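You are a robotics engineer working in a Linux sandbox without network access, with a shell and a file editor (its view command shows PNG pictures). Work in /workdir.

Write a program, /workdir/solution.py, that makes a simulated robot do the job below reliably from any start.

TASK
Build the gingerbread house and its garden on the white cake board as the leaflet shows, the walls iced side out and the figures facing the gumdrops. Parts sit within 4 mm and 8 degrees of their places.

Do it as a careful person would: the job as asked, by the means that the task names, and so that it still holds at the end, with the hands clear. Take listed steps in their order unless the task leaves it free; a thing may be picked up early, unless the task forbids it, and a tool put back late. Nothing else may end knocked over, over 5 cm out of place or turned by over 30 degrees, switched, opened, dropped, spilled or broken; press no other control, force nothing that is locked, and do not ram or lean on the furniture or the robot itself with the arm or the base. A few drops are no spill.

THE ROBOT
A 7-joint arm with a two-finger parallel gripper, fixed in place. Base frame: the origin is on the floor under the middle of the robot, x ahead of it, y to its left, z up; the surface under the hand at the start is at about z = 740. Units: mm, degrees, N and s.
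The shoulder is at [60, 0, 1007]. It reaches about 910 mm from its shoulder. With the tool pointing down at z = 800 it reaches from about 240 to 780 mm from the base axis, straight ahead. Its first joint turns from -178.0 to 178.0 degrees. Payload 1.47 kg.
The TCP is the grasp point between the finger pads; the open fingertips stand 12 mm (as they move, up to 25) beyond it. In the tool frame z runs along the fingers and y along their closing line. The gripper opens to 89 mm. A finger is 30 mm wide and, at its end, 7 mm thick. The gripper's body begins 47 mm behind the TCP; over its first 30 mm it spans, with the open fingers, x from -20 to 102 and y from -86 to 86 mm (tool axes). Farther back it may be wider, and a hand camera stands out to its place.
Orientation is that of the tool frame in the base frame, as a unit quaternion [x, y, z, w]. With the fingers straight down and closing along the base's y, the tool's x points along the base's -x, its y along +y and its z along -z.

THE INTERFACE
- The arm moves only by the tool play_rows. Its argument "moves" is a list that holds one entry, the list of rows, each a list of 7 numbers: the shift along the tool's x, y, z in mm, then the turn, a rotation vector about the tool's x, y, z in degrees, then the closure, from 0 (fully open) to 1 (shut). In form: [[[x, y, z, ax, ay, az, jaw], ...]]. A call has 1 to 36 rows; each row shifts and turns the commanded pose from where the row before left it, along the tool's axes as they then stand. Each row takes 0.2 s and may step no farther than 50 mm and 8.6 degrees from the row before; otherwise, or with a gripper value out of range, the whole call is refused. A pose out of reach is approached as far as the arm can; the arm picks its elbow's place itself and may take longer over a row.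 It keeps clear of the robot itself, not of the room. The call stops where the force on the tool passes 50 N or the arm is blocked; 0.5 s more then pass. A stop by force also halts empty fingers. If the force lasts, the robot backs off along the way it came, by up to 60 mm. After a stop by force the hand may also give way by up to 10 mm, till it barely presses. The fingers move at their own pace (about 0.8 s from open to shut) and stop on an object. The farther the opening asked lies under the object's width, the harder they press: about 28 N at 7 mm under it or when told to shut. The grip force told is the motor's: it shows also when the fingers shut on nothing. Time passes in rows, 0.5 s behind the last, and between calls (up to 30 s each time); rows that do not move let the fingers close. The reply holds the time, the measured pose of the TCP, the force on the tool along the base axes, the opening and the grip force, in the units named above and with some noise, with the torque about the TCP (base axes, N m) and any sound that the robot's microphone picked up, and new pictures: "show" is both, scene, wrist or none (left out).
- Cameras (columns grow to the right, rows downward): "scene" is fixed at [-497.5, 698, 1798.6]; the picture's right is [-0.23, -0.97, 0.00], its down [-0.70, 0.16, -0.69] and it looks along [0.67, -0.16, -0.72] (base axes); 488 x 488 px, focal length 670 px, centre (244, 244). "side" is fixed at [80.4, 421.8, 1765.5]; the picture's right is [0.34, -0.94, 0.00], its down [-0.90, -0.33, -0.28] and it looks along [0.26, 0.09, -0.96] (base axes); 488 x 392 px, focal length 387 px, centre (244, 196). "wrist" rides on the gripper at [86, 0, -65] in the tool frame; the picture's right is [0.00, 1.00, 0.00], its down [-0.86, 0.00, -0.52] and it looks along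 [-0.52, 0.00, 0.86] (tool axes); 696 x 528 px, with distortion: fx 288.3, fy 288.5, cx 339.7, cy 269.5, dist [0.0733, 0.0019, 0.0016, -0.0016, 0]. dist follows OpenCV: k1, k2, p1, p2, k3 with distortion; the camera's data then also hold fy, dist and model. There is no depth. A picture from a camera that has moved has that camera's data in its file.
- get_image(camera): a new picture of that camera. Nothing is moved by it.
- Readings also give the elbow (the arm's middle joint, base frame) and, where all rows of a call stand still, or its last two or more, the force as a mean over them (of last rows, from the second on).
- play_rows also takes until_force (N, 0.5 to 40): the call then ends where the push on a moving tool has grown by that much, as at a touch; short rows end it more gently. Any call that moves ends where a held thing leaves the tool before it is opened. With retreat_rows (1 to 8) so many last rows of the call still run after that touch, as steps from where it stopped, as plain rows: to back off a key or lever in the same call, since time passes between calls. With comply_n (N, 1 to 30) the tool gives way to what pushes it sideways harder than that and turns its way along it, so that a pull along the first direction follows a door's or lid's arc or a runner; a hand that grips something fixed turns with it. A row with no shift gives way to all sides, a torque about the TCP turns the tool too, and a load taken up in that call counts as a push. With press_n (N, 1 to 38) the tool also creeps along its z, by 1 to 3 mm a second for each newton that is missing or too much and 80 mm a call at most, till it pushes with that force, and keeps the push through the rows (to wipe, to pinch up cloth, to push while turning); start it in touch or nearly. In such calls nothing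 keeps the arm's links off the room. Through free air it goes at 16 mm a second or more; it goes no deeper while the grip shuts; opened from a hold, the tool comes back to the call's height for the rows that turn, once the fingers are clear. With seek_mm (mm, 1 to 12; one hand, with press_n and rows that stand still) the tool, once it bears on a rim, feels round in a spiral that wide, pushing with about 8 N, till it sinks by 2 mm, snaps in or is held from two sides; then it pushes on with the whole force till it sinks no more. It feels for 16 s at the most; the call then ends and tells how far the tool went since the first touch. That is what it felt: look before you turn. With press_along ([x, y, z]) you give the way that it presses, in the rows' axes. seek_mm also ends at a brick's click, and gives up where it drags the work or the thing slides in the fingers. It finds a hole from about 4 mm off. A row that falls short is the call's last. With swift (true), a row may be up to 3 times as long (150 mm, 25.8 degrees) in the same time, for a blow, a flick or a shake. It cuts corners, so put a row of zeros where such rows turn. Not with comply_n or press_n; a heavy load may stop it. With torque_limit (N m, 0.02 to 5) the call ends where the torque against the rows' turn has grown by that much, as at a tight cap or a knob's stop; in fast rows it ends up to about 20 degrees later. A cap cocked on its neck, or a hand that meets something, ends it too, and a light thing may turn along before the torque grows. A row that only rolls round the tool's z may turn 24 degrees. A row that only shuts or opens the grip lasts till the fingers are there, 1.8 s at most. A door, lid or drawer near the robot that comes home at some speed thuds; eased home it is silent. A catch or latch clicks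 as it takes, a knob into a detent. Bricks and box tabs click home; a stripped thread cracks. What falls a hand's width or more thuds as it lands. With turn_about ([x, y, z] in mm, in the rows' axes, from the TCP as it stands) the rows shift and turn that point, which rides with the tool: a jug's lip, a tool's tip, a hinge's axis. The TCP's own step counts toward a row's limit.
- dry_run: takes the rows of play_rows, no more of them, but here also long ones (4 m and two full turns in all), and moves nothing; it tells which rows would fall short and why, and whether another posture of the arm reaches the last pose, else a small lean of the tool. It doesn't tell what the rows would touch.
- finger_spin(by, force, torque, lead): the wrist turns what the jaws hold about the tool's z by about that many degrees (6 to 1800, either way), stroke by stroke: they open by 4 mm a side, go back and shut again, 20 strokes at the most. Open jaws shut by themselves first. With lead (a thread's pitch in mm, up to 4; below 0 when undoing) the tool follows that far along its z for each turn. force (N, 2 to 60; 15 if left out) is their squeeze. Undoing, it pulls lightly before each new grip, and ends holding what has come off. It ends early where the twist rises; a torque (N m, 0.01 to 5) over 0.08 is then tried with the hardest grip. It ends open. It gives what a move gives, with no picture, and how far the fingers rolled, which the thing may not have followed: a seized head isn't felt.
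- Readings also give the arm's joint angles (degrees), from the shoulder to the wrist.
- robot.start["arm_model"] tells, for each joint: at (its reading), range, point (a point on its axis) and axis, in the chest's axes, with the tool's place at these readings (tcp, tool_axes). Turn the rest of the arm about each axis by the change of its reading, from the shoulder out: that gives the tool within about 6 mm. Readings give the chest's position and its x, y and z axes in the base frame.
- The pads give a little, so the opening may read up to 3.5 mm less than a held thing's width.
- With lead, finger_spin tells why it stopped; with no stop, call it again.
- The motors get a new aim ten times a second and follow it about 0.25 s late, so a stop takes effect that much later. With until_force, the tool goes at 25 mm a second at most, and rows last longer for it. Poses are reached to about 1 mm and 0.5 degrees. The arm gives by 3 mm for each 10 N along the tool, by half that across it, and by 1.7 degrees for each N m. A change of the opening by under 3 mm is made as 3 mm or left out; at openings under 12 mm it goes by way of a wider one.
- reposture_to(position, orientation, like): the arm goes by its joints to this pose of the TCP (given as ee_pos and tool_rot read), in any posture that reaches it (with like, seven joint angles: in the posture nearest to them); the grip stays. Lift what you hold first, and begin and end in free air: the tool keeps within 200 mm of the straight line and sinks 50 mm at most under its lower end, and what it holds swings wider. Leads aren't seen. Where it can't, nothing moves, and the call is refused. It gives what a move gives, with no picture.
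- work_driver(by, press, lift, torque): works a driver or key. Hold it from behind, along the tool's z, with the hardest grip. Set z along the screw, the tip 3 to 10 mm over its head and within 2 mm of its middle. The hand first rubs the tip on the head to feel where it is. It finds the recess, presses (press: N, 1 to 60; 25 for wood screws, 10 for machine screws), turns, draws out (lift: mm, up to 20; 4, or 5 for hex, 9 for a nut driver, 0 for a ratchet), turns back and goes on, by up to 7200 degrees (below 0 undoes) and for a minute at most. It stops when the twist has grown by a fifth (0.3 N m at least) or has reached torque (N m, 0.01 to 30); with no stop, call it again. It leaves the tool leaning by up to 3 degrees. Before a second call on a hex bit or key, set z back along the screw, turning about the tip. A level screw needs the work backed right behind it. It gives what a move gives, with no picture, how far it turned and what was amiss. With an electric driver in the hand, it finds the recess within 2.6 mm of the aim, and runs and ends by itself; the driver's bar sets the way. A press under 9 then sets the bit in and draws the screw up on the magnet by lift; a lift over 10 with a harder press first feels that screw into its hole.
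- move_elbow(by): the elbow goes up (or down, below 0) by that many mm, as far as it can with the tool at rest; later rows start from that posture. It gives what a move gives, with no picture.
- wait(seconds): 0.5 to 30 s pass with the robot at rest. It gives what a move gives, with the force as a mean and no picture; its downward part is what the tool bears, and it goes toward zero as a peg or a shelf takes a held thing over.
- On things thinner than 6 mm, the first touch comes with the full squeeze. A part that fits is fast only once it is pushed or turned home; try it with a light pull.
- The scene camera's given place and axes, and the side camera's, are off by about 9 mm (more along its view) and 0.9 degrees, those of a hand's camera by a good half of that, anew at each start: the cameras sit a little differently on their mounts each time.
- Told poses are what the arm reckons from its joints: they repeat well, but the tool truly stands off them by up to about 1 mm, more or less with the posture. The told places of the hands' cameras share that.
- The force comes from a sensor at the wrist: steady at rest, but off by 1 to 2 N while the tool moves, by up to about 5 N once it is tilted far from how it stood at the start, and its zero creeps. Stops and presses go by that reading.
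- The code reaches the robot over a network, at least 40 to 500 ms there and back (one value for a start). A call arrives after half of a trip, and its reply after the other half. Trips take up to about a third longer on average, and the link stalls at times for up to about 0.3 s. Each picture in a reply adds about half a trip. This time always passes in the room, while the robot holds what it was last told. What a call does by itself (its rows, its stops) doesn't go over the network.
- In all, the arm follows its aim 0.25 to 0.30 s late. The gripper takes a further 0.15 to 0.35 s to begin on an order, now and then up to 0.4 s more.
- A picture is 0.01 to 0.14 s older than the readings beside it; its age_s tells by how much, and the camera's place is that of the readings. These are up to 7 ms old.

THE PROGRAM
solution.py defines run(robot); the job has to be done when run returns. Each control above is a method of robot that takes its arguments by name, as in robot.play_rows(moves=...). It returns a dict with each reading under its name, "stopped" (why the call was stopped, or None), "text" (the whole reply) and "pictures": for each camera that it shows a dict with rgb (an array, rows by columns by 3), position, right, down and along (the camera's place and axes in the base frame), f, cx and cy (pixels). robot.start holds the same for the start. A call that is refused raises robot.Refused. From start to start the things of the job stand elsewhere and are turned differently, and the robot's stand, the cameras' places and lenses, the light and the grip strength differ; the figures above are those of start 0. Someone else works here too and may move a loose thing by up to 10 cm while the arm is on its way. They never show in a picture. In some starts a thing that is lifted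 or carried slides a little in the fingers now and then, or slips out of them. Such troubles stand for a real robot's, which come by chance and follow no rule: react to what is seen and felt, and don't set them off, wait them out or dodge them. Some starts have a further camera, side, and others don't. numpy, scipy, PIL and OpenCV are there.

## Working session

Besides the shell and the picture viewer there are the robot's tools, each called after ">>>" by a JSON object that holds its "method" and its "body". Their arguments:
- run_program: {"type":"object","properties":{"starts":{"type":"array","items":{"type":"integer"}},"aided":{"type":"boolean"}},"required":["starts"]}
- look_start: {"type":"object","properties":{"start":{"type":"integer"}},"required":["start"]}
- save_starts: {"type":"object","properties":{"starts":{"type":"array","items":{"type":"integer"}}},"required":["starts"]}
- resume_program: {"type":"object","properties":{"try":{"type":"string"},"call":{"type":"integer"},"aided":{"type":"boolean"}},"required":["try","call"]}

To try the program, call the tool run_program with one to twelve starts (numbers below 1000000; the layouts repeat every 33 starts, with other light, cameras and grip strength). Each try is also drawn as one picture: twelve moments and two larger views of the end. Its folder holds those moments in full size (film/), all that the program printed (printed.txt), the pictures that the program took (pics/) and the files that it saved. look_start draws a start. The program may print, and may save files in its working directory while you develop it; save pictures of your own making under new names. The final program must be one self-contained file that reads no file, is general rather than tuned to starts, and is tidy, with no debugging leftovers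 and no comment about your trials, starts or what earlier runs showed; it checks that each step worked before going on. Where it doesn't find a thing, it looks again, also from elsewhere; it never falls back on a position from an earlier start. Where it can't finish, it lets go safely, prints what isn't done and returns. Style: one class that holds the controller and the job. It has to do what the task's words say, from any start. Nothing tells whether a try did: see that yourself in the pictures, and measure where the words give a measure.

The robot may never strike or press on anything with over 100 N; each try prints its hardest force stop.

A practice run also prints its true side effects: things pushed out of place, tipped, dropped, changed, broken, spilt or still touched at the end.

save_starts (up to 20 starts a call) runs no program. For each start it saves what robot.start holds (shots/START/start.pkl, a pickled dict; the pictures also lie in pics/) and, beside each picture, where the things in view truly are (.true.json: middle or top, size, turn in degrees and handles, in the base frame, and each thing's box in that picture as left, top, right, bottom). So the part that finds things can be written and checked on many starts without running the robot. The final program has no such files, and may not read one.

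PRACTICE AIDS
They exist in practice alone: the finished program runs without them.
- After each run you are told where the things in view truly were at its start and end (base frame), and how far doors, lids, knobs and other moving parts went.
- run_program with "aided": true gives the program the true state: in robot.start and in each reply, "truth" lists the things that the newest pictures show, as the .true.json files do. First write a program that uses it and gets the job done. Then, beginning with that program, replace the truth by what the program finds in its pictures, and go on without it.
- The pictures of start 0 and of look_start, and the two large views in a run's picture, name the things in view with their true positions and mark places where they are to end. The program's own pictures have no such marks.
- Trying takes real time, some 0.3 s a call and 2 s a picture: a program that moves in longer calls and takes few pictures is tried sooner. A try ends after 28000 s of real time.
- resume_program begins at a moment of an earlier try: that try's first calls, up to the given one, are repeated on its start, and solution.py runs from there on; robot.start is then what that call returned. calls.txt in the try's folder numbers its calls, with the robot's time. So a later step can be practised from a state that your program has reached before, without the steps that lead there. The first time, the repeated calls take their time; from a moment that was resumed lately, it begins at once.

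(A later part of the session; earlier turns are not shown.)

```bash
cd /workdir; cat src/c_job.py | head -420
```

```text
    def relocate(self, stand):
        """Looks for the board, the rack or the tray around its last place."""
        views = []
        for attempt in range(4):
            views.append(self.look(stand.pose[:3, 3], 330, earlier=views))
            if attempt:
                riders = [(part, inv(stand.pose) @ part.pose) for part in self.known() if part.on is stand]
                around = level(stand.pose)
                for part, _ in riders:
                    part.pose = None
                T, score = self.search(stand, views, around, 140, np.arange(-36, 37, 2), 4, (9, 9, 1.5, 0, 0, 5))
                for part, seat in riders:
                    self.put(part, stand.pose @ seat)
                self.log("relocate", stand.name, (inv(stand.pose) @ T)[:3, 3], score)  #D
                if score > 0.35:
                    self.put(stand, T)
                    self.put(stand, self.fit(stand, views, (3, 3, 1.5, 0, 0, 2))[0])
                    return views
        raise RuntimeError(f"the {stand.name} was not found again")

    def refresh(self, stand, views, limit=9.0):
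        """Corrects the pose of a plate by up to `limit` from close views. False if it is not where it was."""
        T, score = self.fit(stand, views, (1.5, 1.5, 0.8, 0.05, 0.05, 0.4), level(stand.pose), reach=8)
        self.log("  refresh", stand.name, (inv(stand.pose) @ T)[:3, 3], spin(inv(stand.pose) @ T), score)  #D
        there = score > 0.5 and norm((T - stand.pose)[:3, 3]) < limit
        if there:
            self.put(stand, level(T))
        return there

    def refit(self, thing, views, slack, start):
        """Fits a part that should be near this pose; a biscuit may also lean in its slot."""
        fits = [self.fit(thing, views, slack, start, 4 if thing.kind == "gumdrop" else 10)]
        if thing.kind == "biscuit" and fits[0][1] < 0.7:
            fits += [self.fit(thing, views, slack, start @ pose(rx=lean), 10) for lean in (-6, 6)]
        return max(fits, key=lambda result: result[1])

    @staticmethod
    def beside(plate, point):
        """How far the point lies outside the plate's rim."""
        return max(abs(carry(inv(plate.pose), point)[:2]) - plate.shape.corners[2, :2])

    # ------------------------------------------------------------ finding the loose parts

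    def ground(self, origin, direction, height):
        """Where a ray comes down to this height above the plates, or above the table beside them."""
        point = origin + direction * (self.table + 16 + height - origin[2]) / direction[2]
        if any(self.beside(plate, point) < 0 for plate in (self.board, self.rack, self.tray)):
            return point
        return origin + direction * (self.table + height - origin[2]) / direction[2]

    def spot(self, thing, views):
        """Places that look like this gumdrop, or like this slab's knob; the likeliest first."""
        paint, height, size = ("red", 15, 430) if thing.kind == "slab" else (thing.paint, 10, 340)
        places = []
        for view in views:
            mask = sum(stencil(view, other.shape.solids, other.pose) for other in self.known(thing) if other.kind != "base")
            for pixel, area, roundness in blobs(view, paint, cv2.dilate(mask, np.ones((5, 5)))):
                sight = rays(view, pixel)[0]
                if sight[2] < -0.3:
                    point = self.ground(view.pose[:3, 3], sight, height)
                    depth, lean = (point - view.pose[:3, 3]) @ view.pose[:3, 2], sight @ view.pose[:3, 2]
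                    odd = abs(np.log(area * (depth / view.lens[0, 0]) ** 2 * lean / size))
                    if odd < 1.3:
                        places.append((point, roundness * np.exp(-odd ** 2) * sight[2] ** 2))
        ranked = []
        while places:
            best = max(places, key=lambda place: place[1])[0]
            ranked.append((sum(weight for point, weight in places if norm(point - best) < 28), best))
            places = [place for place in places if norm(place[0] - best) >= 28]
        self.log("  spots", thing.name, [(round(w, 2), carry(inv(self.board.pose), p).round()) for w, p in sorted(ranked, key=lambda place: -place[0])[:4]])  #D
        return [point for _, point in sorted(ranked, key=lambda place: -place[0])]

    def fit_slab(self, thing, views, near):
        T, score = max((self.search(thing, views, pose(*(knob - 15 * UP)), 20, range(0, 180, 4), 2, (6, 6, 8, 12, 12, 6))
                        for knob in (near, triangulate(views, "red", near))), key=lambda result: result[1])

        def icing(T):
            return sum(np.sum(likeness(read(view, pixels[None])[0], "white")[framed(view, pixels) & framed(view, pixels[::-1])])
                       for view in views for pixels in [project(view, carry(T, SCALLOPS))])

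        self.log("  slab", thing.name, T[:3, 3], bearing(T[:3, 0]), angle(T[:3, 2], UP), score, icing(T) - icing(T @ pose(rz=180)))  #D
        return max(T, T @ pose(rz=180), key=icing), score

    def fit_gumdrop(self, thing, views, near):
        centre = triangulate(views, thing.paint, near)
        leans = [(0, 0), (180, 0), *itertools.product([90], range(0, 360, 45)), *itertools.product([45, 135], range(0, 360, 90))]
        fits = [self.fit(thing, views, HANDLING["gumdrop"].slack, pose(*centre, rz=side) @ pose(ry=lean), 8) for lean, side in leans]
        T, score = max(fits, key=lambda result: result[1])
        self.log("  gumdrop", thing.name, carry(inv(self.board.pose), T[:3, 3]), "axis", self.board.pose[:3, :3].T @ T[:3, 2], score, "next", max([s for U, s in fits if angle(U[:3, 2], T[:3, 2]) > 25] + [0]))  #D
        return self.fit(thing, views, HANDLING["gumdrop"].slack, T, 3)

    def identify(self, thing, point):
        """Takes close looks at a place; if the slab or gumdrop is there, notes its pose and gives the views."""
        views, distance = [], 170 if thing.kind == "slab" else 120
        across = downward(bearing(point - self.shoulder) + np.clip(self.twist(self.aim), -75, 75))[:3, 1]
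        across *= np.sign(across @ (self.aim[:3, 3] - point))
        for toward in (UP + 0.7 * across, UP - 0.7 * across, UP):
            views.append(self.look(point, distance, toward, earlier=views, thing=thing))
            if len(views) > 1:
                T, score = (self.fit_slab if thing.kind == "slab" else self.fit_gumdrop)(thing, views, point)
                if score > 0.55:
                    thing.on = None
                    self.put(thing, T)
                    return views
        return None

    def map_loose_parts(self):
        """Notes roughly where the slabs and the gumdrops lie, so that the hand keeps off them."""
        views = [self.look(carry(self.tray.pose, (x, y, 0)), 300) for x, y in ((-130, 60), (-90, -110), (110, -90), (110, 90))]
        self.refresh(self.tray, views)
        loose = [part for part in self.parts if part.kind in ("slab", "gumdrop") and not part.done]
        for part in loose:
            part.on = None
            self.put(part, None)
        for part in loose:
            if part.kind == "slab":
                fits = (self.fit_slab(part, views, point) for point in self.spot(part, views)[:4])
                self.put(part, next((T for T, score in fits if score > 0.5), None))
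            else:
                self.put(part, next((pose(*point) for point in self.spot(part, views)), None))

    def find(self, thing):
        """Looks for a part that is not where it was thought to be."""
        self.log("FIND", thing.name)  #D
        if thing.kind not in ("slab", "gumdrop"):
            if thing.on is None:
                seats = [(self.board, thing.goal)] + self.free_seats(thing)
                thing.on, seat = min(seats, key=lambda pair: norm((pair[0].pose @ pair[1] - thing.pose)[:2, 3]))
                self.put(thing, thing.on.pose @ seat)
            self.relocate(thing.on)
            return
        last = self.tray.pose[:3, 3] if thing.pose is None else self.ground(thing.pose[:3, 3], -UP, 0)
        thing.on = None
        self.put(thing, None)
        tried = []
        for place in [last] + [carry(self.tray.pose, (x, y, 0)) for x, y in (
                (-140, 60), (-140, -110), (60, -150), (160, -60), (160, 100), (0, 150), (-300, -130), (-300, 150), (-460, 0))]:
            for point in self.spot(thing, [self.look(place, 260)])[:2]:
                if all(norm(point - other) > 20 for other in tried):
                    tried.append(point)
                    if self.identify(thing, point):
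                        return
        raise RuntimeError("it was not found")

    # ------------------------------------------------------------ planning a move

    def grasps(self, thing):
        """(cost, tool pose in the thing's frame) of the ways to take hold of it."""
        tip = fingertip(HANDLING[thing.kind].width)
        if thing.kind == "gumdrop":
            axis = thing.pose[:3, 2]
            sides = [bearing(plate.pose[:3, 0]) + side for plate, step in ((self.board, 15), (self.tray, 90))
                     for side in range(0, 360, step)]
            sides += [bearing(axis), bearing(-axis)] if abs(axis[2]) < 0.98 else []
            for side, (pitch, shift), depth in itertools.product(sides, GUMDROP_HOLDS, (3.5, 6)):
                grasp = inv(thing.pose) @ at(thing.pose[:3, 3], downward(side, pitch)) @ pose(shift, 0, depth - tip)
                yield abs(pitch) / 20 + abs(shift) / 8 + (6 - depth) / 4 + 8 * abs(grasp[2, 1]), grasp
            return
        top = thing.shape.corners[:, 2].max()
        pinch, sides, pitches = {"biscuit": (top * 0.88 - 6, (0, 180), range(-50, 51, 5)),
                                 "post": (47, range(0, 360, 15), range(-30, 41, 10)),
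                                 "ridge": (12, (0, 180), (0,)),
                                 "slab": (23.5, range(0, 360, 30), (0, -15, 15, -25, 25))}[thing.kind]
        for side, pitch in itertools.product(sides, pitches):
            grasp = pose(z=pinch) @ downward(side, pitch) @ pose(z=15 - tip)
            if thing.kind == "slab":
                grasp = grasp @ pose(x=-pitch / 4)
                corners = carry(grasp, [(-15, 0, tip), (15, 0, tip)])
                grasp = pose(z=8.5 - corners[:, 2].min()) @ grasp
            yield abs(pitch) / (6 if thing.kind == "slab" else 12), grasp

    @staticmethod
    def turnings(grasp):
        """The ways to set down a gumdrop that is held so: cost, the hand's pitch, and the height of its middle.

        The first way puts it into its dimple. The others put it on the tray, where it falls on its base if it is
        nearly upright, and on its side otherwise."""
        across, lean = abs(grasp[2, 1]), np.degrees(np.arctan2(grasp[2, 0], -grasp[2, 2]))
        pitches = np.array([lean, lean, -30, -20, -10, 0, 20, 35, 45, 60])
        down = np.outer(np.cos(np.radians(pitches)), grasp[:3, 2]) - np.outer(np.sin(np.radians(pitches)), grasp[:3, 0])
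        tilts = np.degrees(np.arccos(np.clip(-down[:, 2], -1, 1)))
        resting = np.append(6.5, (down[1:] @ GUMDROP.corners.T).max(1))
        heights = np.maximum(resting, 1.4 + (down @ carry(grasp, [(x, 0, 25) for x in (-16, 16)]).T).max(1))
        costs = np.where(tilts < 27, 15 + tilts / 5, np.where(abs(tilts - 92) < 32, 30 + abs(tilts - 90) / 10, 45))
        costs[0] = 0
        if across > 0.3:
            costs = np.append(np.inf, np.full(9, 36 if across > 0.95 else 44))
        drops = heights - resting
        allowed = (abs(pitches - 15) < 48) & (drops < [2.5] + [6] * 9)
        return np.where(allowed, costs + drops / 2 + abs(pitches) / 30, np.inf), pitches, heights

    def free_seats(self, thing):
        """(stand, seat) of the empty slots and holes off the board that would take the thing."""
        return [(getattr(self, stand), seat) for _, form, stand, seat, _ in STEPS
                if form is thing.shape and stand and not any(
                    norm(other.pose[:3, 3] - carry(getattr(self, stand).pose, seat[:3, 3])) < 10
                    for other in self.known(self.held) if other.shape is form)]

    def targets(self, thing, grasp):
        """(cost, target) of the poses in which a thing that is held so may be let go.

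        Those off the board are stops on the way, where the hand takes a new hold."""
        if thing.kind != "gumdrop":
            turns = {"post": range(0, 360, 15), "ridge": (0, 180)}.get(thing.kind, (0,))
            places = [(30 * (thing.misses > 1), self.board, thing.goal)]
            places += [(8 + norm((stand.pose @ seat)[:2, 3] - self.shoulder[:2]) / 100, stand, seat)
                       for stand, seat in self.free_seats(thing)]
            return [(cost, Record(pose=stand.pose @ seat @ pose(rz=turn), stand=stand))
                    for cost, stand, seat in places for turn in turns]
        spots = carry(self.tray.pose, [(x, y, 0) for x in (-60, -10, 40) for y in (-15, 25, 65)])
        others = [self.middle(other) for other in self.known(thing) if other.kind != "base"]
        spots = sorted(spots, key=lambda p: self.strain(at(p, downward(bearing(p), 0, 30))) * 8
                       + norm(p - self.tray.pose[:3, 3]) / 4 - min(80, norm(others - p, axis=1).min()))
        dimple = [carry(self.board.pose, (*thing.goal[:2, 3], 0))]
        targets = []
        for way, (cost, pitch, height) in enumerate(zip(*self.turnings(grasp))):
            places = [] if cost == np.inf else spots[:2] if way else dimple
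            for (rank, spot), side in itertools.product(enumerate(places), range(0, 360, 15)):
                T = at(spot + height * UP, downward(bearing(self.board.pose[:3, 0]) + side, pitch) @ inv(grasp))
                awkward = 4 * abs(T[:3, 2] @ unit(spot - self.shoulder)) if cost >= 30 else 0
                targets.append((cost + rank / 2 + awkward, Record(pose=T, stand=self.tray if way else self.board)))
        return targets

    @staticmethod
    def backed_off(thing, T, distance=55):
        """The tool pose T, this far back along the way that the fingers come in."""
        return pose(z=distance) @ T if thing.kind == "gumdrop" else T @ pose(z=-distance)

    def opening(self, thing, grasp):
        if thing.kind == "gumdrop":
            return np.ptp(thing.shape.corners @ grasp[:3, 1]) + 8
        return HANDLING[thing.kind].opening

    def effort(self, thing, T, gap):
        """The cost of having the open hand at T, on its way there and back."""
        cost = self.strain(T)
        for distance, needed in ((0, 1.0), (14, 1.0), (32, 2.0), (55, 7.0)):
            if cost < np.inf:
                room = self.clearance(self.backed_off(thing, T, distance), gap, (thing,))
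                cost += np.inf if room < needed else 3 / room
        if cost < np.inf:
            cost += self.strain(self.backed_off(thing, T)) / 2 + self.strain(pose(z=14) @ T) / 2
        return cost

    def choose_target(self, thing, grasp):
        gap = self.opening(thing, grasp)
        return cheapest([(cost + norm(spin(inv(self.aim) @ target.pose @ grasp)) / 300 * (thing is self.held), target)
                         for cost, target in self.targets(thing, grasp)],
                        lambda target: self.effort(thing, target.pose @ grasp, gap), 1.5)

    def choose_grasp(self, thing):
        """The best way to take the thing, counting the work of putting it down; None if the hand can't get at it."""
        def surcharge(grasp):
            cost = self.effort(thing, thing.pose @ grasp, self.opening(thing, grasp))
            if cost == np.inf or thing.kind == "gumdrop":
                return cost
            key = tuple(np.round(inv(grasp)[:3, 2 if thing.kind == "post" else 0:], 1).ravel())
            if key not in placing:
                placing[key] = self.choose_target(thing, grasp)[0]
            return cost + placing[key]

        placing = {}
        options = [(cost + norm(spin(inv(self.aim) @ thing.pose @ grasp)) / 150
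                    + (self.turnings(grasp)[0].min() if thing.kind == "gumdrop" else 0), grasp)
                   for cost, grasp in self.grasps(thing)]
        cost, grasp = cheapest(options, surcharge, 1.5)
        if grasp is not None: self.log("  grasp", thing.name, cost, "side", wrap(side_of(thing.pose @ grasp) - bearing(self.board.pose[:3, 0])), "tilt", angle((thing.pose @ grasp)[:3, 2], -UP), "span", self.posture(thing.pose @ grasp).span, "room", self.clearance(thing.pose @ grasp, self.opening(thing, grasp), (thing,)), inv(grasp)[:3, 3], self.turnings(grasp)[0].min() if thing.kind == "gumdrop" else "")  #D
        return grasp

    def make_room(self, thing):
        """Where a gumdrop is stuck beside the tray, draws the tray a little away from it by one of its blocks."""
        if thing.kind != "gumdrop" or self.tray_pulls == 2 or not 0 < self.beside(self.tray, thing.pose[:3, 3]) < 45:
            raise RuntimeError("the hand can't get at it")
        holds = [self.tray.pose @ pose(x, -71, 2.5) @ downward(side) @ pose(z=-fingertip(10))
                 for x in (0, -80) for side in (90, 270)]
        _, T = cheapest([(0, T) for T in holds], lambda T: self.effort(self.tray, T, 26))
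        if T is None:
            raise RuntimeError("the hand can't get at it")
        x, y = carry(inv(self.tray.pose), thing.pose[:3, 3])[:2] / self.tray.shape.corners[2, :2]
        pull = pose(*(-20 * (self.tray.pose[:3, 0] * np.sign(x) if abs(x) > abs(y) else self.tray.pose[:3, 1] * np.sign(y))))
        self.log("  PULL", pull[:3, 3])  #D
        self.gap = 26
        self.travel(self.backed_off(self.tray, T))
        self.tray_pulls += 1
        if self.move(T, step=4, until_force=2.5):
            self.set_gap(6.5)
            self.move(pull @ T, step=2.5, until_force=15)
            self.log("  pulled", (self.tool - T)[:3, 3], self.reply["grip_force"], self.reply["wrist_force"])  #D
            self.put(self.tray, pose(*(self.tool - T)[:2, 3]) @ self.tray.pose)
            self.set_gap(26)
        self.move(self.backed_off(self.tray, self.aim), step=15)
        self.map_loose_parts()

    # ------------------------------------------------------------ picking

    def settle(self, T, point, tolerance, axes=np.eye(4)):
        """Goes to the tool pose T, with a point of the tool frame within the tolerances along the axes.

        The motors go by coarse steps, so the hand rocks a little about the point until they happen to suit."""
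        for k in range(8):
            self.move(T @ about(point, pose(rx=0.5 * np.sin(2.4 * k), ry=0.5 * np.cos(2.4 * k) * bool(k))))
            error = (carry(self.tool, point) - carry(T, point)) @ axes[:3, :3]
            if norm(error / tolerance) < 1 + k / 8:
                break
        return error

    def measure(self, thing):
        """Looks at the thing from the side and from where the hand will go in. Gives the grasp, or None."""
        if thing.kind == "gumdrop":
            self.gap = HANDLING["gumdrop"].opening
            views = self.identify(thing, thing.pose[:3, 3])
            if views is None:
                return self.find(thing)
            for plate in (self.board, self.tray):
                if self.beside(plate, thing.pose[:3, 3]) < 50 and not self.refresh(plate, views):
                    self.relocate(plate)
        grasp = self.choose_grasp(thing)
        if grasp is None:
            return self.make_room(thing)
        self.gap = self.opening(thing, grasp)
        if thing.kind != "gumdrop":
            above, middle = self.backed_off(thing, thing.pose @ grasp), self.middle(thing)
            across = above[:3, 1] * np.sign(above[:3, 1] @ (self.shoulder - middle))
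            views = [self.look(middle, 115 + 0.6 * thing.shape.radius, UP + across, above, thing=thing)]
            if thing.on is not None and not self.refresh(thing.on, views):
                self.relocate(thing.on)
                return None
        views.append(self.view_from(self.backed_off(thing, thing.pose @ grasp)))
        handling = HANDLING[thing.kind]
        T, score = self.refit(thing, views, handling.slack, thing.pose)
        last = self.match(thing, T, views[-1], 2)
        self.log("  measure", thing.name, T[:3, 3], (inv(thing.pose) @ T)[:3, 3], spin(inv(thing.pose) @ T), score, last and (last.hits / last.count, last.count))  #D
        if score < handling.sure or (last and last.hits < 0.6 * handling.sure * last.count - 3):
            return self.find(thing)
        if thing.kind == "slab" and not shows_knob(views[-1], T):
            return self.find(thing)
        if thing.kind == "gumdrop":
            grasp = inv(T) @ pose(*(T - thing.pose)[:3, 3]) @ thing.pose @ grasp
        self.put(thing, T)
        return grasp

    def grip(self, thing):
        """Closes softly on the thing. The grip force scatters, so a weak hold is let go and tried again."""
        handling, opening = HANDLING[thing.kind], self.gap
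        squeeze = handling.squeeze
        for attempt in range(8):
            self.set_gap(squeeze)
            force = self.reply["grip_force"]
            self.log("  grip", squeeze, self.reply["finger_gap"], force)  #D
            if force >= handling.firm * (1 if attempt < 5 else 0.7):
                return True
            if force < 0.4 and attempt >= 2:
                break
            self.set_gap(min(opening, handling.width + 12))
            squeeze = max(6.02, squeeze - 0.5, handling.squeeze - 1)
        self.set_gap(opening)
        return False

    def pick(self, thing):
        """Takes hold of the thing, if it is found where it should be."""
        if thing.pose is None or (thing.on is None and thing.kind not in ("slab", "gumdrop")):
            self.find(thing)
        grasp = self.measure(thing)
        if grasp is None:
            return
        T = thing.pose @ grasp
        self.move(self.backed_off(thing, T, 42), rest=0)
        self.move(T, step=3.5, until_force=2.5)
        self.log("  down", (inv(T) @ self.tool)[:3, 3], self.reply["stopped"], self.reply["wrist_force"])  #D
        short = norm((T - self.tool)[:3, 3])
        if self.reply["stopped"] and short < 3.5:
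            T = self.backed_off(thing, T, short + 0.5)
        if short < 3.5:
            self.settle(T, (0, 0, 0), (1.2, 0.8, 0.6 if thing.kind == "ridge" else 1.2), T)
        if short >= 3.5 or not self.grip(thing):
            self.trouble = "the fingers did not get hold of it"
            self.move(self.backed_off(thing, T), step=15)
            return self.find(thing)
        if thing.kind == "gumdrop" and abs(grasp[2, 1]) < 0.3:
            grasp = swing(UP - grasp[2, 1] * grasp[:3, 1], UP) @ grasp
            off = inv(self.tool) @ T
        else:
            off = inv(self.tool) @ thing.pose @ grasp
        self.held, self.hold = thing, pose(off[0, 3], 0, off[2, 3], ry=spin(off)[1]) @ inv(grasp)

    def lift(self):
        self.held.on = None
        self.move(pose(z=14) @ self.aim, step=4, rest=0)
        self.log("  lifted", self.reply["grip_force"], self.reply["wrist_force"])  #D

    # ------------------------------------------------------------ placing

    def check_hold(self, view):
        """Compares the held thing with a picture, and notes how it has slid in the fingers."""
        thing = self.held
        pads = view.tool @ pose(z=12)
        still, expected = self.fit(thing, [view], (0.3, 0.3, 0.3, 0.25, 0.3, 0.25), reach=3, axes=pads)
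        slid, score = self.fit(thing, [view], (0.6 if thing.kind == "post" else 3, 0.3, 3, 0.3, 3, 0.3), reach=14, axes=pads)
        D = inv(pads) @ slid @ inv(thing.pose) @ pads; E = inv(pads) @ still @ inv(thing.pose) @ pads  #D
        self.log("  hold", expected, E[:3, 3], spin(E), "loose", score, D[:3, 3], spin(D), self.reply["grip_force"])  #D
        steady = score < max(expected + 0.15, 0.4)
        if not steady: self.log("SLID")  #D
        if not steady or thing.kind == "post":
            self.put(thing, still if steady else slid)
            self.hold = inv(view.tool) @ thing.pose
        return steady

    def bring(self, T, **options):
        """Moves the held thing to the pose T."""
        return self.move(T @ inv(self.hold), **options)

    def easiest(self, *poses):
        """The number of the pose of the held thing that suits the arm best and leaves the hand most room."""
        tools = [T @ inv(self.hold) for T in poses]
        return int(np.argmin([self.strain(T) - self.clearance(T, self.gap) / 10 for T in tools]))

    def press_home(self, target):
        """Lowers the held thing, which is in its slot or hole, to the bottom."""
        for force in (1.2, 1.8):
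```

```bash
cd /workdir; cat src/c_job.py | tail -n +421; cat src/z_debug.py
```

```text
            if self.bring(target @ pose(z=-0.8), step=1.0, until_force=force, rest=0):
                break
            if (inv(target) @ self.held.pose)[2, 3] < 2:
                break
        self.log("  seated", (inv(target) @ self.held.pose)[:3, 3], self.reply["stopped"] and "STOP", self.reply["wrist_force"])  #D

    def feel_in(self, T, point, depth, play, tries):
        """Lowers a point of the held thing by `depth` under the rim, which it meets at the pose T.

        The point has this much play along T's x and y. Where it meets the rim, the likeliest spot left is tried."""
        shifts = np.mgrid[-3:3.1:0.2, -3:3.1:0.2].reshape(2, -1).T
        odds = 1 / (1 + np.sum((shifts / (0.5 + self.held.misses)) ** 2, axis=1)) ** 2
        fits = np.exp(-np.sum(((shifts[:, None] - shifts) / play) ** 4, axis=2))
        axes, rim_height = level(T), carry(T, point)[2]
        self.bring(pose(z=3) @ T, step=2.5, until_force=1.5, rest=0)
        for attempt in range(tries):
            shift = shifts[np.argmax(fits @ odds - 1e-4 * norm(shifts, axis=1))]
            above = pose(*(axes[:3, :2] @ shift + 2.5 * UP)) @ T
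            error = self.settle(above @ inv(self.hold), carry(self.hold, point), (*np.multiply(play, 0.4), 2), axes)
            free = self.move(pose(z=-2.5 - depth) @ self.aim, step=0.7, until_force=0.9, rest=0)
            sunk = rim_height - carry(self.held.pose, point)[2]
            self.log("  peck", shift, shift + error[:2], sunk, "free" if free else "STOP", self.reply["wrist_force"])  #D
            if free or sunk > 2.3:
                return pose(*(axes[:3, :2] @ (shift + error[:2])))
            odds *= 1 - 0.93 * np.exp(-np.sum(((shifts - shift - error[:2]) / play) ** 4, axis=1))
            self.move(pose(z=3) @ self.aim, step=3, rest=0)
        raise RuntimeError("it does not go in")

    def insert(self, target):
        """Sets the held post or biscuit into its hole or slot.

        A gable or a figure goes in by one corner, which then slides to the end of the slot."""
        thing = self.held
        if thing.kind == "post" or thing.shape is WALL:
            play = (0.55, 0.55) if thing.kind == "post" else (1.1, 0.8)
            self.press_home(self.feel_in(target @ pose(z=10), (0, 0, 0), 4.5, play, 9 if thing.kind == "post" else 4) @ target)
            return
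        half = thing.shape.corners[0, 0]
        tilt, depth = (4, 5.5) if thing.shape is GABLE else (10, 3.5)

        def cornered(end, along, height, tilt):
            return target @ pose(end * along, 0, height) @ about((end * half, 0, 0), pose(ry=end * tilt))

        end = (1, -1)[self.easiest(*(cornered(end, 0, 5, tilt) for end in (1, -1)))]
        target = self.feel_in(cornered(end, -3, 10, tilt), (end * half, 0, 0), depth, (9, 0.8), 3) @ target
        way = [cornered(end, 2, 10 - depth, tilt), cornered(end, 2, 8.5 - depth, tilt / 2), cornered(end, 1.5, 3.5, 0)]
        steps = [T @ inv(self.hold) for T in way]
        free = self.play(self.path(steps, 1.5, 1.2), until_force=2.5)
        self.log("  slid in", free, (inv(target) @ thing.pose)[:3, 3], self.reply["wrist_force"])  #D
        self.press_home(target)

    def lay(self, target, up, tolerance):
        """Lowers the held thing along `up` until it rests, or the fingers do."""
        above = pose(*(5 * up)) @ target
        self.bring(above, step=3, until_force=1.5, rest=0)
        self.settle(above @ inv(self.hold), self.hold[:3, 3], (tolerance, tolerance, 2), target)
        self.move(pose(*(-(5.5 if self.held.kind == 'gumdrop' else 7) * up)) @ self.aim, step=0.8, until_force=0.9, rest=0)
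        self.log("  laid", (inv(target) @ self.held.pose)[:3, 3], self.reply["stopped"] and "STOP", self.reply["wrist_force"])  #D

    def hover(self, stand, seat, offset):
        """Holds the thing off its seat, and checks both the hold and the stand in a picture. Gives the seat's pose."""
        for _ in range(3):
            view = self.view_from(stand.pose @ seat @ offset @ inv(self.hold))
            steady = self.check_hold(view)
            if not self.refresh(stand, [view], 1.5):
                self.relocate(stand)
            elif steady:
                break
        return stand.pose @ seat

    def deliver(self, thing):
        """Carries the held thing to its place, or to a stop on the way, and sets it down. Gives its pose and stand."""
        _, target = self.choose_target(thing, inv(self.hold))
        if target is None:
            raise RuntimeError("the hand can't get to its place")
        stand = target.stand
        seat = inv(stand.pose) @ target.pose @ pose(y=2 * (thing.kind == "slab"))
        up = (stand.pose @ seat)[:3, 2] if thing.kind == "slab" else UP
        self.log("  place", thing.name, stand.name, "side", wrap(side_of(target.pose @ inv(self.hold)) - bearing(self.board.pose[:3, 0])), "tilt", angle((target.pose @ inv(self.hold))[:3, 2], -UP), "room", self.clearance(target.pose @ inv(self.hold), 25), "lean", angle(target.pose[:3, 2], UP), target.pose[2, 3])  #D
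        if thing.shape is WALL and stand is self.board:
            # A wall passes down between the gables askew, where it has more room.
            entries = [pose(-3.3 * end, 3, 14) @ about((45 * end, 0, 0), pose(rz=-22 * end)) for end in (1, -1)]
            entry = entries[self.easiest(*(target.pose @ entry for entry in entries))]
            T = self.hover(stand, seat, pose(z=104) @ entry)
            if not self.bring(T @ entry, step=3.5, until_force=1.5):
                raise RuntimeError("it caught on the way down")
            self.play(self.path([T @ pose(z=14) @ inv(self.hold)], 4, 4))
        else:
            T = self.hover(stand, seat, pose(*(22 * up @ target.pose[:3, :3])))
        if thing.kind in ("biscuit", "post"):
            self.insert(T)
        else:
            self.lay(T, up, 0.6 if stand is self.board or thing.kind == "ridge" else 3)
        return T, stand

    def place(self, thing):
        """Puts the held thing down and checks it. A biscuit that leans in its own slot is only set straight."""
        if thing.on is self.board and thing.kind == "biscuit":
            T, stand = self.board.pose @ thing.goal, self.board
            self.press_home(T)
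        else:
            self.lift()
            T, stand = self.deliver(thing)
        self.held, thing.misses = None, 0
        self.put(thing, T)
        self.set_gap(self.opening(thing, inv(self.hold)))
        self.move(self.backed_off(thing, self.aim), step=12, rest=2, show="wrist" if stand is self.board else "none")
        thing.on = stand if stand is self.board or thing.kind != "gumdrop" else None
        if stand is self.board:
            self.put(thing, self.board.pose @ thing.goal)
            self.examine(thing, [self.latest()])

    # ------------------------------------------------------------ checking

    def verdict(self, thing, views):
        """Notes whether the views show the thing well within the allowance, and where it is."""
        goal, handling = self.board.pose @ thing.goal, HANDLING[thing.kind]
        free = np.sign(handling.slack)
        T, score = self.fit(thing, views, free * (1, 1, 1, 2, 2, 2), goal, 4)
        other = self.refit(thing, views, free * (4, 4, 4, 6, 6, 6), goal)
        self.log("  tight", thing.name, (inv(goal) @ T)[:3, 3], spin(inv(goal) @ T), score, "loose", other[1])  #D
        if other[1] > score + 0.08:
            T, score = other
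        off = inv(goal) @ T
        shift, turn = norm(carry(off, thing.shape.middle) - thing.shape.middle), norm(spin(off))
        self.log("  CHECK", thing.name, off[:3, 3], spin(off), score)  #D
        thing.done = score > handling.sure and shift < 3 and turn < 6.5
        self.put(thing, T if score > handling.sure else goal)

    def examine(self, thing, views):
        """Judges a part on the board by these views and a close one, and by another if it seems to be amiss."""
        middle = self.middle(thing)
        outward = middle - carry(self.board.pose, PEAK[:3, 3]) + unit(self.shoulder - middle)
        across = self.aim[:3, 1] * np.sign(self.aim[:3, 1] @ outward)
        for toward in (UP + across, UP + unit(outward * (1, 1, 0))):
            views = views + [self.look(middle, 115 + 0.6 * thing.shape.radius, toward, earlier=views, thing=thing)]
            self.refresh(self.board, views)
            self.verdict(thing, views)
            if thing.done:
                break

    def inspect(self):
        """Looks the board over from two sides, to see that the parts on it still sit in their places."""
        self.log("== inspect")  #D
        centre, (right, back) = carry(self.board.pose, (0, 10, 20)), self.board.pose[:3, :2].T
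        views = []
        for side in (-1, 1):
            views.append(self.look(centre, 240, UP + 0.7 * side * right - 0.4 * back, earlier=views))
        if not self.refresh(self.board, views):
            self.relocate(self.board)
        for part in self.parts:
            if part.done and sum(m.count for view in views if (m := self.match(part, part.pose, view, 2))) > 30:
                self.verdict(part, views)
                if not part.done:
                    self.examine(part, [])

    # ------------------------------------------------------------ the job

    def attempt(self, action, *arguments):
        """Does something that may fail. After a failure the hand draws up out of any tight spot."""
        try:
            action(*arguments)
            return True
        except (RuntimeError, self.robot.Refused) as error:
            self.trouble = str(error)
            self.log("ERROR", error, [l for l in traceback.format_exc().split("\n") if ", in " in l][-3:])  #D
        with contextlib.suppress(RuntimeError, self.robot.Refused):
            if self.held is not None or self.clearance(self.aim, self.gap) < 20:
                self.move(self.within_reach(pose(z=40) @ self.aim), step=10)
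        return False

    def survey(self):
        self.floor, self.gap = self.table + 275, 30
        for stand in (self.board, self.rack, self.tray, self.leaflet, *self.parts):
            self.put(stand, None)
        views = self.find_stands([self.find_board()])
        self.floor = self.table + 60
        self.calibrate(views)
        self.map_loose_parts()

    def assemble(self, thing):
        """Brings a part to its place. That may take several holds, and each may need another try."""
        for attempt in range(8 if thing.kind == "gumdrop" else 6):
            self.log("==", thing.name, attempt)  #D
            if self.held is None:
                self.attempt(self.pick, thing)
            if self.held is not None and not self.attempt(self.place, thing):
                thing.misses += 1
            if thing.done:
                break

    def complete(self, stage):
        """Does the parts of a stage in their order, and again those that the inspection finds amiss."""
        for _ in range(3):
            for part in stage:
                if not part.done:
                    self.assemble(part)
                if not part.done and (part.kind != "gumdrop" or self.held is not None):
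                    return False
            self.attempt(self.inspect)
            if all(part.done for part in stage):
                return True
        return False

    def set_aside(self):
        """Sets the held thing down gently in the middle of the tray."""
        T = at((0, 0, 0), downward(bearing(self.tray.pose[:3, 3])))
        depth = -carry(T @ self.hold, self.held.shape.corners)[:, 2].min()
        self.travel(at(carry(self.tray.pose, (0, 20, depth + 70)), T))
        self.move(pose(z=-72) @ self.aim, step=3, until_force=1.5)
        self.held = None
        self.set_gap(self.gap + 20)

    def build(self):
        if any(self.attempt(self.survey) for _ in range(3)):
            all(self.complete(stage) for stage in (self.parts[:4], self.parts[4:6], self.parts[6:]))
        if self.held is not None:
            self.attempt(self.set_aside)
        self.attempt(self.route, self.overhead())
        left = [part.name for part in self.parts if not part.done]
        print(f"Not done: {', '.join(left)}. Last trouble: {self.trouble}." if left else "The house and its garden are built.")


def run(robot):
    try:  #D
        b = Builder(robot); return b.build()  #D
    finally:  #D
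        b.dump()  #D
    Builder(robot).build()


import pickle, time, os, traceback  #D
np.set_printoptions(suppress=True, precision=2, linewidth=220, legacy="1.25")  #D
def _log(self, *a):  #D
    print(f"[{self.calls} {self.reply['time']:.0f}s]", *[round(float(x), 2) if isinstance(x, (float, np.floating)) else x for x in a], file=open('log.txt', 'a'))  #D
    if a[0] == "==" and self.held is None: self.kept.append(dict(time=self.reply["time"], what=a[1:], aim=self.aim.tolist(), gap=self.gap, lens=self.lens_error.tolist(), gains=self.gains["wrist"].tolist(), table=self.table, pulls=self.tray_pulls, shoulder=self.shoulder.tolist(), things=[(None if t.pose is None else t.pose.tolist(), t.on and t.on.name, t.done) for t in self.things]))  #D
def _extra(self):  #D
    return [l for l in self.reply['text'].split('\n') if l.split(':')[0] not in ('time','ee_pos','tool_rot','wrist_force','moment','finger_gap','grip_force','joint angles','elbow','chest position','chest axes','mean force',"joints allow a turn about the tool's z of")]  #D
def _draw(self, thing, T, found, x, score):  #D
    self.fits.append(dict(call=self.calls, name=thing.name, T=T, x=x, score=score, views=[dict(number=m.view.number, camera=m.view.camera, pose=m.view.pose, lens=m.view.lens, dist=m.view.dist, tool=m.view.tool, gap=m.view.gap, count=m.count, pixels=m.pixels.astype('f4'), model=project(m.view, carry(T, outline(thing.shape.edges, T, m.view)[:, 0])).astype('f4')) for m in found]))  #D
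def _dump(self):  #D
    pickle.dump(dict(fits=self.fits, gains=self.gains, lens_error=self.lens_error, kept=self.kept, trail=self.trail, things={t.name: t.pose for t in self.things}), open('dump.pkl', 'wb'))  #D
    print("cpu", round(time.process_time() - _t0), "calls", self.calls, "shots", self.shots)  #D
def _watch(self):  #D
    self.trail.append((self.calls, self.reply["time"], self.tool, self.reply["joint angles"], self.reply["wrist_force"], self.reply["grip_force"], self.reply["finger_gap"], self.held and self.held.name, self.hold, self.reply.get("truth")))  #D
    truth = self.reply.get("truth")  #D
    if truth and self.held is not None and self.held.kind != "gumdrop" and self.reply.get("pictures"):  #D
        things = truth["things"] if isinstance(truth, dict) else truth  #D
        mid = self.middle(self.held); t = min(things, key=lambda t: norm(t["centre"] - mid))  #D
        self.log("    truth", t["name"], (t["centre"] - mid) @ self.tool[:3, :3])  #D
Builder.watch, Builder.trail = _watch, []  #D
Builder.log, Builder.extra, Builder.draw, Builder.dump, Builder.calls, Builder.shots, Builder.fits, Builder.kept = _log, _extra, _draw, _dump, 0, 0, [], []  #D
_t0 = time.process_time()  #D
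Builder.counts = {}  #D
```

```bash
cd /workdir; cat t30.py; cat t29.py; for r in 39 42 46 36; do echo == $r; grep -n "grip 6.02" runs/023_start$r/log.txt | head -20; grep -n -i "crash\|LOST" runs/023_start$r/log.txt | head -3; done
```

```text
"""raw trail: RUN lo hi"""
import pickle,sys,numpy as np
np.set_printoptions(suppress=True,precision=1,linewidth=200)
d=pickle.load(open(f'runs/{sys.argv[1]}/dump.pkl','rb'))['trail']
for c,t,T,j,f,g,gap,held,hold,truth in d:
    if int(sys.argv[2])<=c<=int(sys.argv[3]): print(c,round(t,1),T[:3,3],f,'grip',g,'gap',gap,held)
"""grip statistics: per kind, (asked, gap, force)"""
import re,sys,glob,collections,numpy as np
acc=collections.defaultdict(list)
for f in sorted(sum((glob.glob(f'runs/{a}*/log.txt') for a in sys.argv[1:]),[])):
    name=None; row=[]
    for l in open(f):
        m=re.search(r'== (.*) \d+$',l)
        if m: name=m[1]; k=0
        m=re.search(r'  grip ([\d.]+) ([\d.]+) ([\d.]+)',l)
        if m and any(w in name for w in ('gable','wall','tree','man')): row.append(f"{'|' if k==0 else ' '}{m[2]}:{m[3]}"); k+=1
    print(f.split('/')[1][4:],''.join(row))
== 39
33:[30 97s]   grip 6.02 7.2 2.3
== 42
23:[22 80s]   grip 6.02 7.1 0.5
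24:[24 83s]   grip 6.02 7.1 2.5
40:[41 130s]   grip 6.02 7.1 2.6
56:[60 179s]   grip 6.02 6.8 2.8
74:[79 235s]   grip 6.02 7.1 3.9
225:[235 616s]   grip 6.02 7.1 2.2
232:[242 633s] TEXT ['heard: crash']
== 46
23:[22 76s]   grip 6.02 7.1 2.0
24:[24 79s]   grip 6.02 7.1 2.4
40:[42 129s]   grip 6.02 7.1 2.6
56:[59 169s]   grip 6.02 7.1 2.8
71:[80 222s]   grip 6.02 7.1 3.5
207:[217 543s]   grip 6.02 7.6 4.5
206:[217 543s] TEXT ['heard: crash']
== 36
23:[22 77s]   grip 6.02 7.1 2.6
39:[40 120s]   grip 6.02 7.1 2.6
55:[57 164s]   grip 6.02 6.8 2.5
73:[76 214s]   grip 6.02 7.1 3.4
209:[246 584s]   grip 6.02 6.8 22.2
227:[275 643s]   grip 6.02 7.1 1.5
228:[277 645s]   grip 6.02 7.1 2.2
244:[297 698s]   grip 6.02 7.1 3.1
260:[314 743s]   grip 6.02 7.1 3.4
```

```bash
cd /workdir; python t30.py 023_start39 26 38; sed -n 28,45p runs/023_start39/log.txt | cut -c1-200; echo; python t30.py 023_start42 231 244;  sed -n 220,236p runs/023_start42/log.txt | cut -c1-200; echo; python t30.py 023_start46 213 220; sed -n 202,210p runs/023_start46/log.txt | cut -c1-200; echo; python t30.py 023_start36 242 250; sed -n 204,212p runs/023_start36/log.txt | cut -c1-200
```

```text
26 92.2 [475.5 362.6 852.8] [0.4, 0.2, 0.3] grip 0.0 gap 20.0 None
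27 93.4 [475.5 362.7 851.6] [0.3, 0.1, 0.0] grip 0.1 gap 20.0 None
28 94.6 [475.4 362.8 851.9] [0.2, 0.1, 0.3] grip 0.1 gap 20.0 None
29 95.8 [475.1 362.6 851.7] [0.6, 0.0, -0.1] grip 0.1 gap 20.0 None
30 97.2 [475.  362.7 851.7] [0.2, -0.3, 0.1] grip 2.3 gap 7.2 None
31 98.8 [474.5 362.4 866.1] [0.2, 0.1, -0.4] grip 2.3 gap 6.7 door gable
32 103.2 [449.3  30.8 874.9] [0.0, 0.1, -0.7] grip 1.7 gap 6.7 door gable
33 105.1 [449.7  26.1 869.4] [0.4, 0.0, -0.1] grip 2.7 gap 6.7 door gable
34 106.3 [449.6  26.3 869.2] [0.3, 0.3, -0.3] grip 2.0 gap 6.7 door gable
35 107.5 [448.5  25.6 868.9] [0.2, 0.1, -0.3] grip 2.0 gap 6.7 door gable
36 110.7 [448.5  25.6 861.2] [0.0, 0.2, -0.5] grip 2.1 gap 6.7 door gable
37 113.5 [448.7  29.4 856. ] [0.2, -0.5, -0.3] grip 1.5 gap 7.2 door gable
38 115.7 [449.1  31.7 851.9] [0.0, -0.1, 0.3] grip 21.1 gap 6.1 door gable
[22 85s] OFF [-0.23 -2.46 -2.58] [ 0.16 -0.17  0.19] [34.0, 18.6, 7.9, 103.0, -2.9, 58.3, 133.2]
[22 85s]   measure door gable [474.53 362.37 745.2 ] [-0.12  0.54 -0.42] [ 0.11 -0.09 -0.06] 0.89 (0.9027978036822675, 226)
[23 86s] OFF [ 0.14 -1.54 -2.14] [ 0.06 -0.24  0.13] [34.1, 19.4, 7.8, 104.2, -3.1, 56.3, 133.4]
[24 90s] OFF [-0.63 -1.66 -2.24] [ 0.06 -0.24  0.13] [34.4, 22.8, 7.4, 106.7, -3.7, 50.5, 133.8]
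[24 90s]   down [-0.67 -1.67 -2.27] None [0.3, 0.1, 0.3]
[30 97s]   grip 6.02 7.2 2.3
[31 99s]   lifted 2.3 [0.2, 0.1, -0.4]
[31 99s]   place door gable board side 0.0 tilt 0.49 room 25.0 lean 0.0 746.15
[32 103s]   hold 0.82 [ 0.09 -0.1   0.05] [-0.15  0.01  0.08] loose 0.83 [ 0.46 -0.1   2.51] [-0.16 -0.67  0.06] 1.7
[32 103s]   refresh board [-0.04 -0.04 -0.34] [-0.02  0.    0.01] 0.97
[36 111s]   peck [0. 0.] [-0.06  0.04] 5.07 free [0.0, 0.2, -0.5]
[37 114s]   slid in True [ 1.49 -0.44  3.68] [0.2, -0.5, -0.3]
[38 116s]   seated [-0.66  0.11 -0.42] STOP [0.0, -0.1, 0.3]
[41 122s]   refresh board [-0.02  0.03  0.23] [-0.02  0.   -0.  ] 0.97
[41 122s]   tight door gable [ 0.53 -0.1   0.05] [-0.5  -0.82  0.06] 0.19 loose 0.18
[41 122s]   CHECK door gable [ 0.53 -0.1   0.05] [-0.5  -0.82  0.06] 0.19
[43 132s]   refresh board [ 0.03 -0.02  0.08] [-0.02 -0.01 -0.01] 0.97
[43 132s]   tight door gable [ 0.39 -0.05 -0.25] [-0.49  0.09  0.08] 0.17 loose 0.21

231 608.7 [244.6 567.7 873.2] [0.5, 0.3, -0.5] grip 0.0 gap 20.1 None
232 609.9 [245.  568.2 859.5] [0.3, 0.3, -0.2] grip 0.1 gap 20.1 None
233 613.4 [245.1 567.9 817.2] [0.6, 0.2, -0.3] grip 0.0 gap 20.1 None
234 614.7 [245.  567.8 817.2] [0.6, 0.2, -0.3] grip 0.1 gap 20.1 None
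235 616.3 [245.  567.8 817.2] [0.6, 0.3, -0.3] grip 2.2 gap 7.1 None
236 618.0 [244.9 567.6 830.5] [0.4, 0.3, -0.6] grip 1.8 gap 7.1 left tree
237 620.4 [319.1 507.3 840.6] [0.4, 0.3, -0.7] grip 1.7 gap 6.8 left tree
238 622.9 [312.8 514.6 832.2] [0.6, 0.6, -0.2] grip 1.3 gap 6.8 left tree
239 624.2 [312.7 514.4 831.7] [0.6, 0.9, -0.1] grip 1.6 gap 6.8 left tree
240 626.8 [312.  514.6 826.3] [0.7, 0.8, -0.3] grip 1.7 gap 6.8 left tree
241 630.5 [318.6 509.2 822.5] [0.7, 0.5, -0.4] grip 1.5 gap 6.8 left tree
242 633.0 [319.8 508.2 818.1] [0.6, 0.5, -0.3] grip 7.5 gap 8.5 left tree
243 634.5 [319.7 508.1 818.2] [0.6, 0.5, -0.3] grip 0.1 gap 20.1 None
244 636.7 [319.5 507.2 873.1] [0.6, 0.7, -0.7] grip 0.0 gap 20.1 None
[229 602s] == left tree 0
[229 602s]   grasp left tree 1.69 side 0.02 tilt 0.0 span 524.26 room 23.12 [ 0.   -0.   73.03] 
[230 606s]   refresh rack [-0.01 -0.37  0.16] [-0.    0.01  0.05] 0.97
[231 609s]   measure left tree [245.04 567.7  744.63] [-0.25  0.09 -0.92] [-0.17 -0.08 -0.02] 0.74 (0.8533238347960119, 101)
[233 613s]   down [0.01 0.04 0.47] None [0.6, 0.2, -0.3]
[235 616s]   grip 6.02 7.1 2.2
[236 618s]   lifted 1.8 [0.4, 0.3, -0.6]
[236 618s]   place left tree board side 0.0 tilt 0.17 room 8.06 lean 0.0 746.16
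[237 620s]   hold 0.57 [ 0.01  0.11 -0.01] [-0.05  0.01  0.02] loose 0.69 [1.59 0.1  0.72] [-0.06  0.3   0.02] 1.7
[237 620s]   refresh board [-0.17  0.04  0.14] [-0.    0.   -0.04] 0.93
[240 627s]   peck [0. 0.] [0.35 0.25] 3.72 free [0.7, 0.8, -0.3]
[241 630s]   slid in True [-1.94  0.31  3.63] [0.7, 0.5, -0.4]
[242 633s] TEXT ['heard: crash']
[242 633s]   seated [-0.38  0.46 -0.77] None [0.6, 0.5, -0.3]
[245 640s]   refresh board [ 0.04  0.1  -0.24] [-0.01 -0.01  0.03] 0.95
[245 640s]   tight left tree [-0.2  -0.34 -0.33] [-0.44 -0.13  0.78] 0.13 loose 0.32
[245 640s]   CHECK left tree [ 2.75  0.87 -6.13] [-8.05 -2.04  7.11] 0.32

213 535.8 [245.9 494.6 873.8] [0.1, 0.1, 0.0] grip 0.2 gap 20.0 None
214 536.8 [245.3 496.1 861.5] [0.4, 0.1, 0.0] grip 0.1 gap 20.0 None
215 540.1 [245.7 496.1 818.6] [0.3, 0.2, 0.2] grip 0.1 gap 20.0 None
216 541.2 [245.8 496.1 818.7] [0.3, 0.2, 0.3] grip 0.0 gap 20.0 None
217 543.4 [245.1 496.2 818.2] [0.2, 0.2, 0.3] grip 4.5 gap 7.6 None
218 544.9 [245.5 495.7 832.5] [0.2, 0.3, -0.6] grip 4.7 gap 7.6 left tree
219 547.0 [318.6 429.8 841.1] [0.2, 0.2, -0.2] grip 4.1 gap 7.6 left tree
220 549.0 [312.1 437.1 834. ] [0.3, 0.1, -0.3] grip 4.1 gap 7.6 left tree
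[211 530s]   grasp left tree 1.71 side -0.9 tilt 0.0 span 456.22 room 23.12 [ 0.   -0.   73.03] 
[212 534s]   refresh rack [-0.17  0.11  0.08] [ 0.   -0.01  0.09] 0.88
[213 536s]   measure left tree [245.87 495.94 745.43] [-0.91  0.43 -0.22] [ 0.15 -0.17 -1.05] 0.73 (0.7799238258757365, 84)
[215 540s]   down [-0.01 -0.18 -0.14] None [0.3, 0.2, 0.2]
[217 543s] TEXT ['heard: crash']
[217 543s]   grip 6.02 7.6 4.5
[218 545s]   lifted 4.7 [0.2, 0.3, -0.6]
[218 545s]   place left tree board side 0.0 tilt 0.05 room 7.45 lean 0.0 746.24
[219 547s]   hold 0.0 [-0. -0.  0.] [ 0.  0. -0.] loose 0.0 [-0. -0.  0.] [ 0.  0. -0.] 4.1

242 577.2 [244.  640.1 873.4] [-0.1, 0.3, 0.3] grip 0.0 gap 20.1 None
243 578.2 [243.9 639.  860.8] [-0.1, 0.2, 0.5] grip 0.1 gap 20.1 None
244 581.7 [244.4 639.7 817.9] [-0.1, 0.4, 0.2] grip 0.0 gap 20.1 None
245 582.8 [244.3 639.7 818.3] [0.1, 0.4, 0.3] grip 0.0 gap 20.1 None
246 584.3 [244.4 639.7 818.2] [-0.2, 0.3, 0.3] grip 22.2 gap 6.8 None
247 585.8 [244.2 639.2 832.6] [-0.3, 0.4, 0.2] grip 23.0 gap 6.8 left tree
248 587.9 [300.  537.5 841.1] [-0.1, 0.4, 0.2] grip 22.6 gap 6.8 left tree
249 589.9 [293.2 543.9 834. ] [0.3, 0.3, 0.1] grip 22.9 gap 6.8 left tree
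250 591.0 [293.4 544.5 832.8] [0.4, 0.0, 0.1] grip 22.6 gap 6.8 left tree
[240 571s] == left tree 0
[240 571s]   grasp left tree 1.68 side -4.58 tilt 0.0 span 592.39 room 23.12 [ 0.   -0.   73.03] 
[241 575s]   refresh rack [-0.85 -0.59  0.44] [-0.    0.01  0.12] 0.94
[242 577s]   measure left tree [244.04 639.58 744.98] [ 0.69  0.35 -0.33] [ 0.36 -0.02 -1.25] 0.78 (0.8791706400963264, 84)
[244 582s]   down [ 0.18 -0.8   0.11] None [-0.1, 0.4, 0.2]
[246 584s]   grip 6.02 6.8 22.2
[247 586s]   lifted 23.0 [-0.3, 0.4, 0.2]
[247 586s]   place left tree board side 0.0 tilt 0.04 room 8.46 lean 0.0 745.84
[248 588s]   hold 0.61 [ 0.02  0.11 -0.01] [-0.04  0.01  0.02] loose 0.72 [ 1.27  0.13 -0.47] [-0.08  0.92  0.04] 22.6
```

```bash
cd /workdir; python t29.py 01 02; ls runs | head -60 | tr '\n' ' '
```

```text
start1 |7.2:4.4|7.2:3.7
start2 |7.1:3.4|7.1:3.2
start1 
start2 
start2 
start1 |6.8:4.2|7.2:3.8|6.8:2.9|7.2:2.8
start2 |7.1:3.9|7.1:3.2|6.8:3.4|6.8:3.6
start8 |7.3:0.7 6.8:1.6 6.8:1.9 6.8:2.0 6.8:2.5|7.3:2.5|6.8:3.2|7.3:2.3
start9 |7.1:4.7|7.1:3.5|7.1:2.9|7.1:3.5
start19 |7.2:4.6|7.2:3.4|7.2:2.6|7.2:3.6
start4 |7.0:4.1|7.0:3.5|7.0:2.8|7.0:3.1|7.0:1.5 6.6:2.4|7.0:2.7|7.0:3.6|7.0:3.3
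start19 |7.2:3.8|7.2:3.5|7.2:3.3|7.2:3.4|7.2:1.3 6.7:3.3|7.2:3.2|6.7:3.0|7.2:2.9
start33 |7.3:4.5|7.3:4.0|7.3:2.8|7.3:3.1|7.3:3.1|7.3:1.8 7.3:2.8|7.3:2.5|7.3:2.7|7.3:3.4
start51 |7.1:2.2|7.1:2.5|7.1:3.1|7.1:2.8|7.1:2.9|6.8:1.9 6.8:3.4|7.1:3.6|7.1:2.9|7.1:3.2
start57 |7.0:1.9 7.0:2.4|7.0:2.4|7.0:2.8|7.0:2.8|7.0:1.1 6.7:2.2|7.0:2.4|7.0:2.7|7.0:2.6
start34 |7.2:2.6|6.9:2.6|6.9:2.6|7.2:3.1|7.2:1.4 6.9:3.1|7.2:2.9|7.2:2.8|7.2:3.3
start35 |7.3:2.4|7.3:3.2|7.3:3.1|7.3:3.4|7.3:1.7 6.9:2.3|7.3:3.6|7.3:3.3|7.3:3.1|7.3:3.4|7.3:1.9 7.3:2.6|7.3:3.8
start36 |7.1:2.6|7.1:2.6|6.8:2.5|7.1:3.4|6.8:22.2|7.1:1.5 7.1:2.2|7.1:3.1|7.1:3.4
start38 |7.3:0.6 7.3:2.3|7.3:3.0|7.3:2.7|7.3:3.1|7.3:1.7 6.9:3.1|7.3:3.2|7.3:3.0|7.3:2.9
start39 |7.2:2.3
start40 |7.2:1.3 7.2:2.0 6.8:3.1|7.2:2.5|7.2:2.8|7.2:3.5|7.2:1.6 6.8:2.9|7.2:2.9|6.8:3.0|7.2:3.9
start41 |7.3:2.7|7.3:2.3|7.3:2.9|6.8:2.9|7.3:3.1|7.3:2.2|7.3:2.4|7.3:2.8|6.8:3.1
start42 |7.1:0.5 7.1:2.5|7.1:2.6|6.8:2.8|7.1:3.9|7.1:2.2
start43 |7.2:3.0|7.2:3.0|6.7:2.4|7.2:2.8|7.2:0.7 6.7:1.4 6.7:2.4|6.7:2.8|7.2:2.6|7.2:2.3
start44 |7.1:3.5|7.1:3.4|7.1:2.9|6.8:3.2
start45 |7.1:2.4|7.1:3.0|7.1:2.3|6.7:2.8|7.1:0.2 6.7:2.3|7.1:2.6|7.1:2.6|7.1:2.7
start46 |7.1:2.0 7.1:2.4|7.1:2.6|7.1:2.8|7.1:3.5|7.6:4.5
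start36 
start39 
start42 
start46 
003_start6 004_start6 005_start6 006_start6 007_start6 008_start6 009_start6 010_start1 010_start6 011_start6 012_start6 013_start6 014_start0 014_start13 015_start1 015_start2 016_start0 017_start0 018_start1 018_start2 019_start2 020_start1 020_start2 020_start8 020_start9 021_start19 021_start4 022_start19 022_start33 022_start51 022_start57 023_start34 023_start35 023_start36 023_start38 023_start39 023_start40 023_start41 023_start42 023_start43 023_start44 023_start45 023_start46 024_start36 024_start39 024_start42 024_start46 tmp 
```

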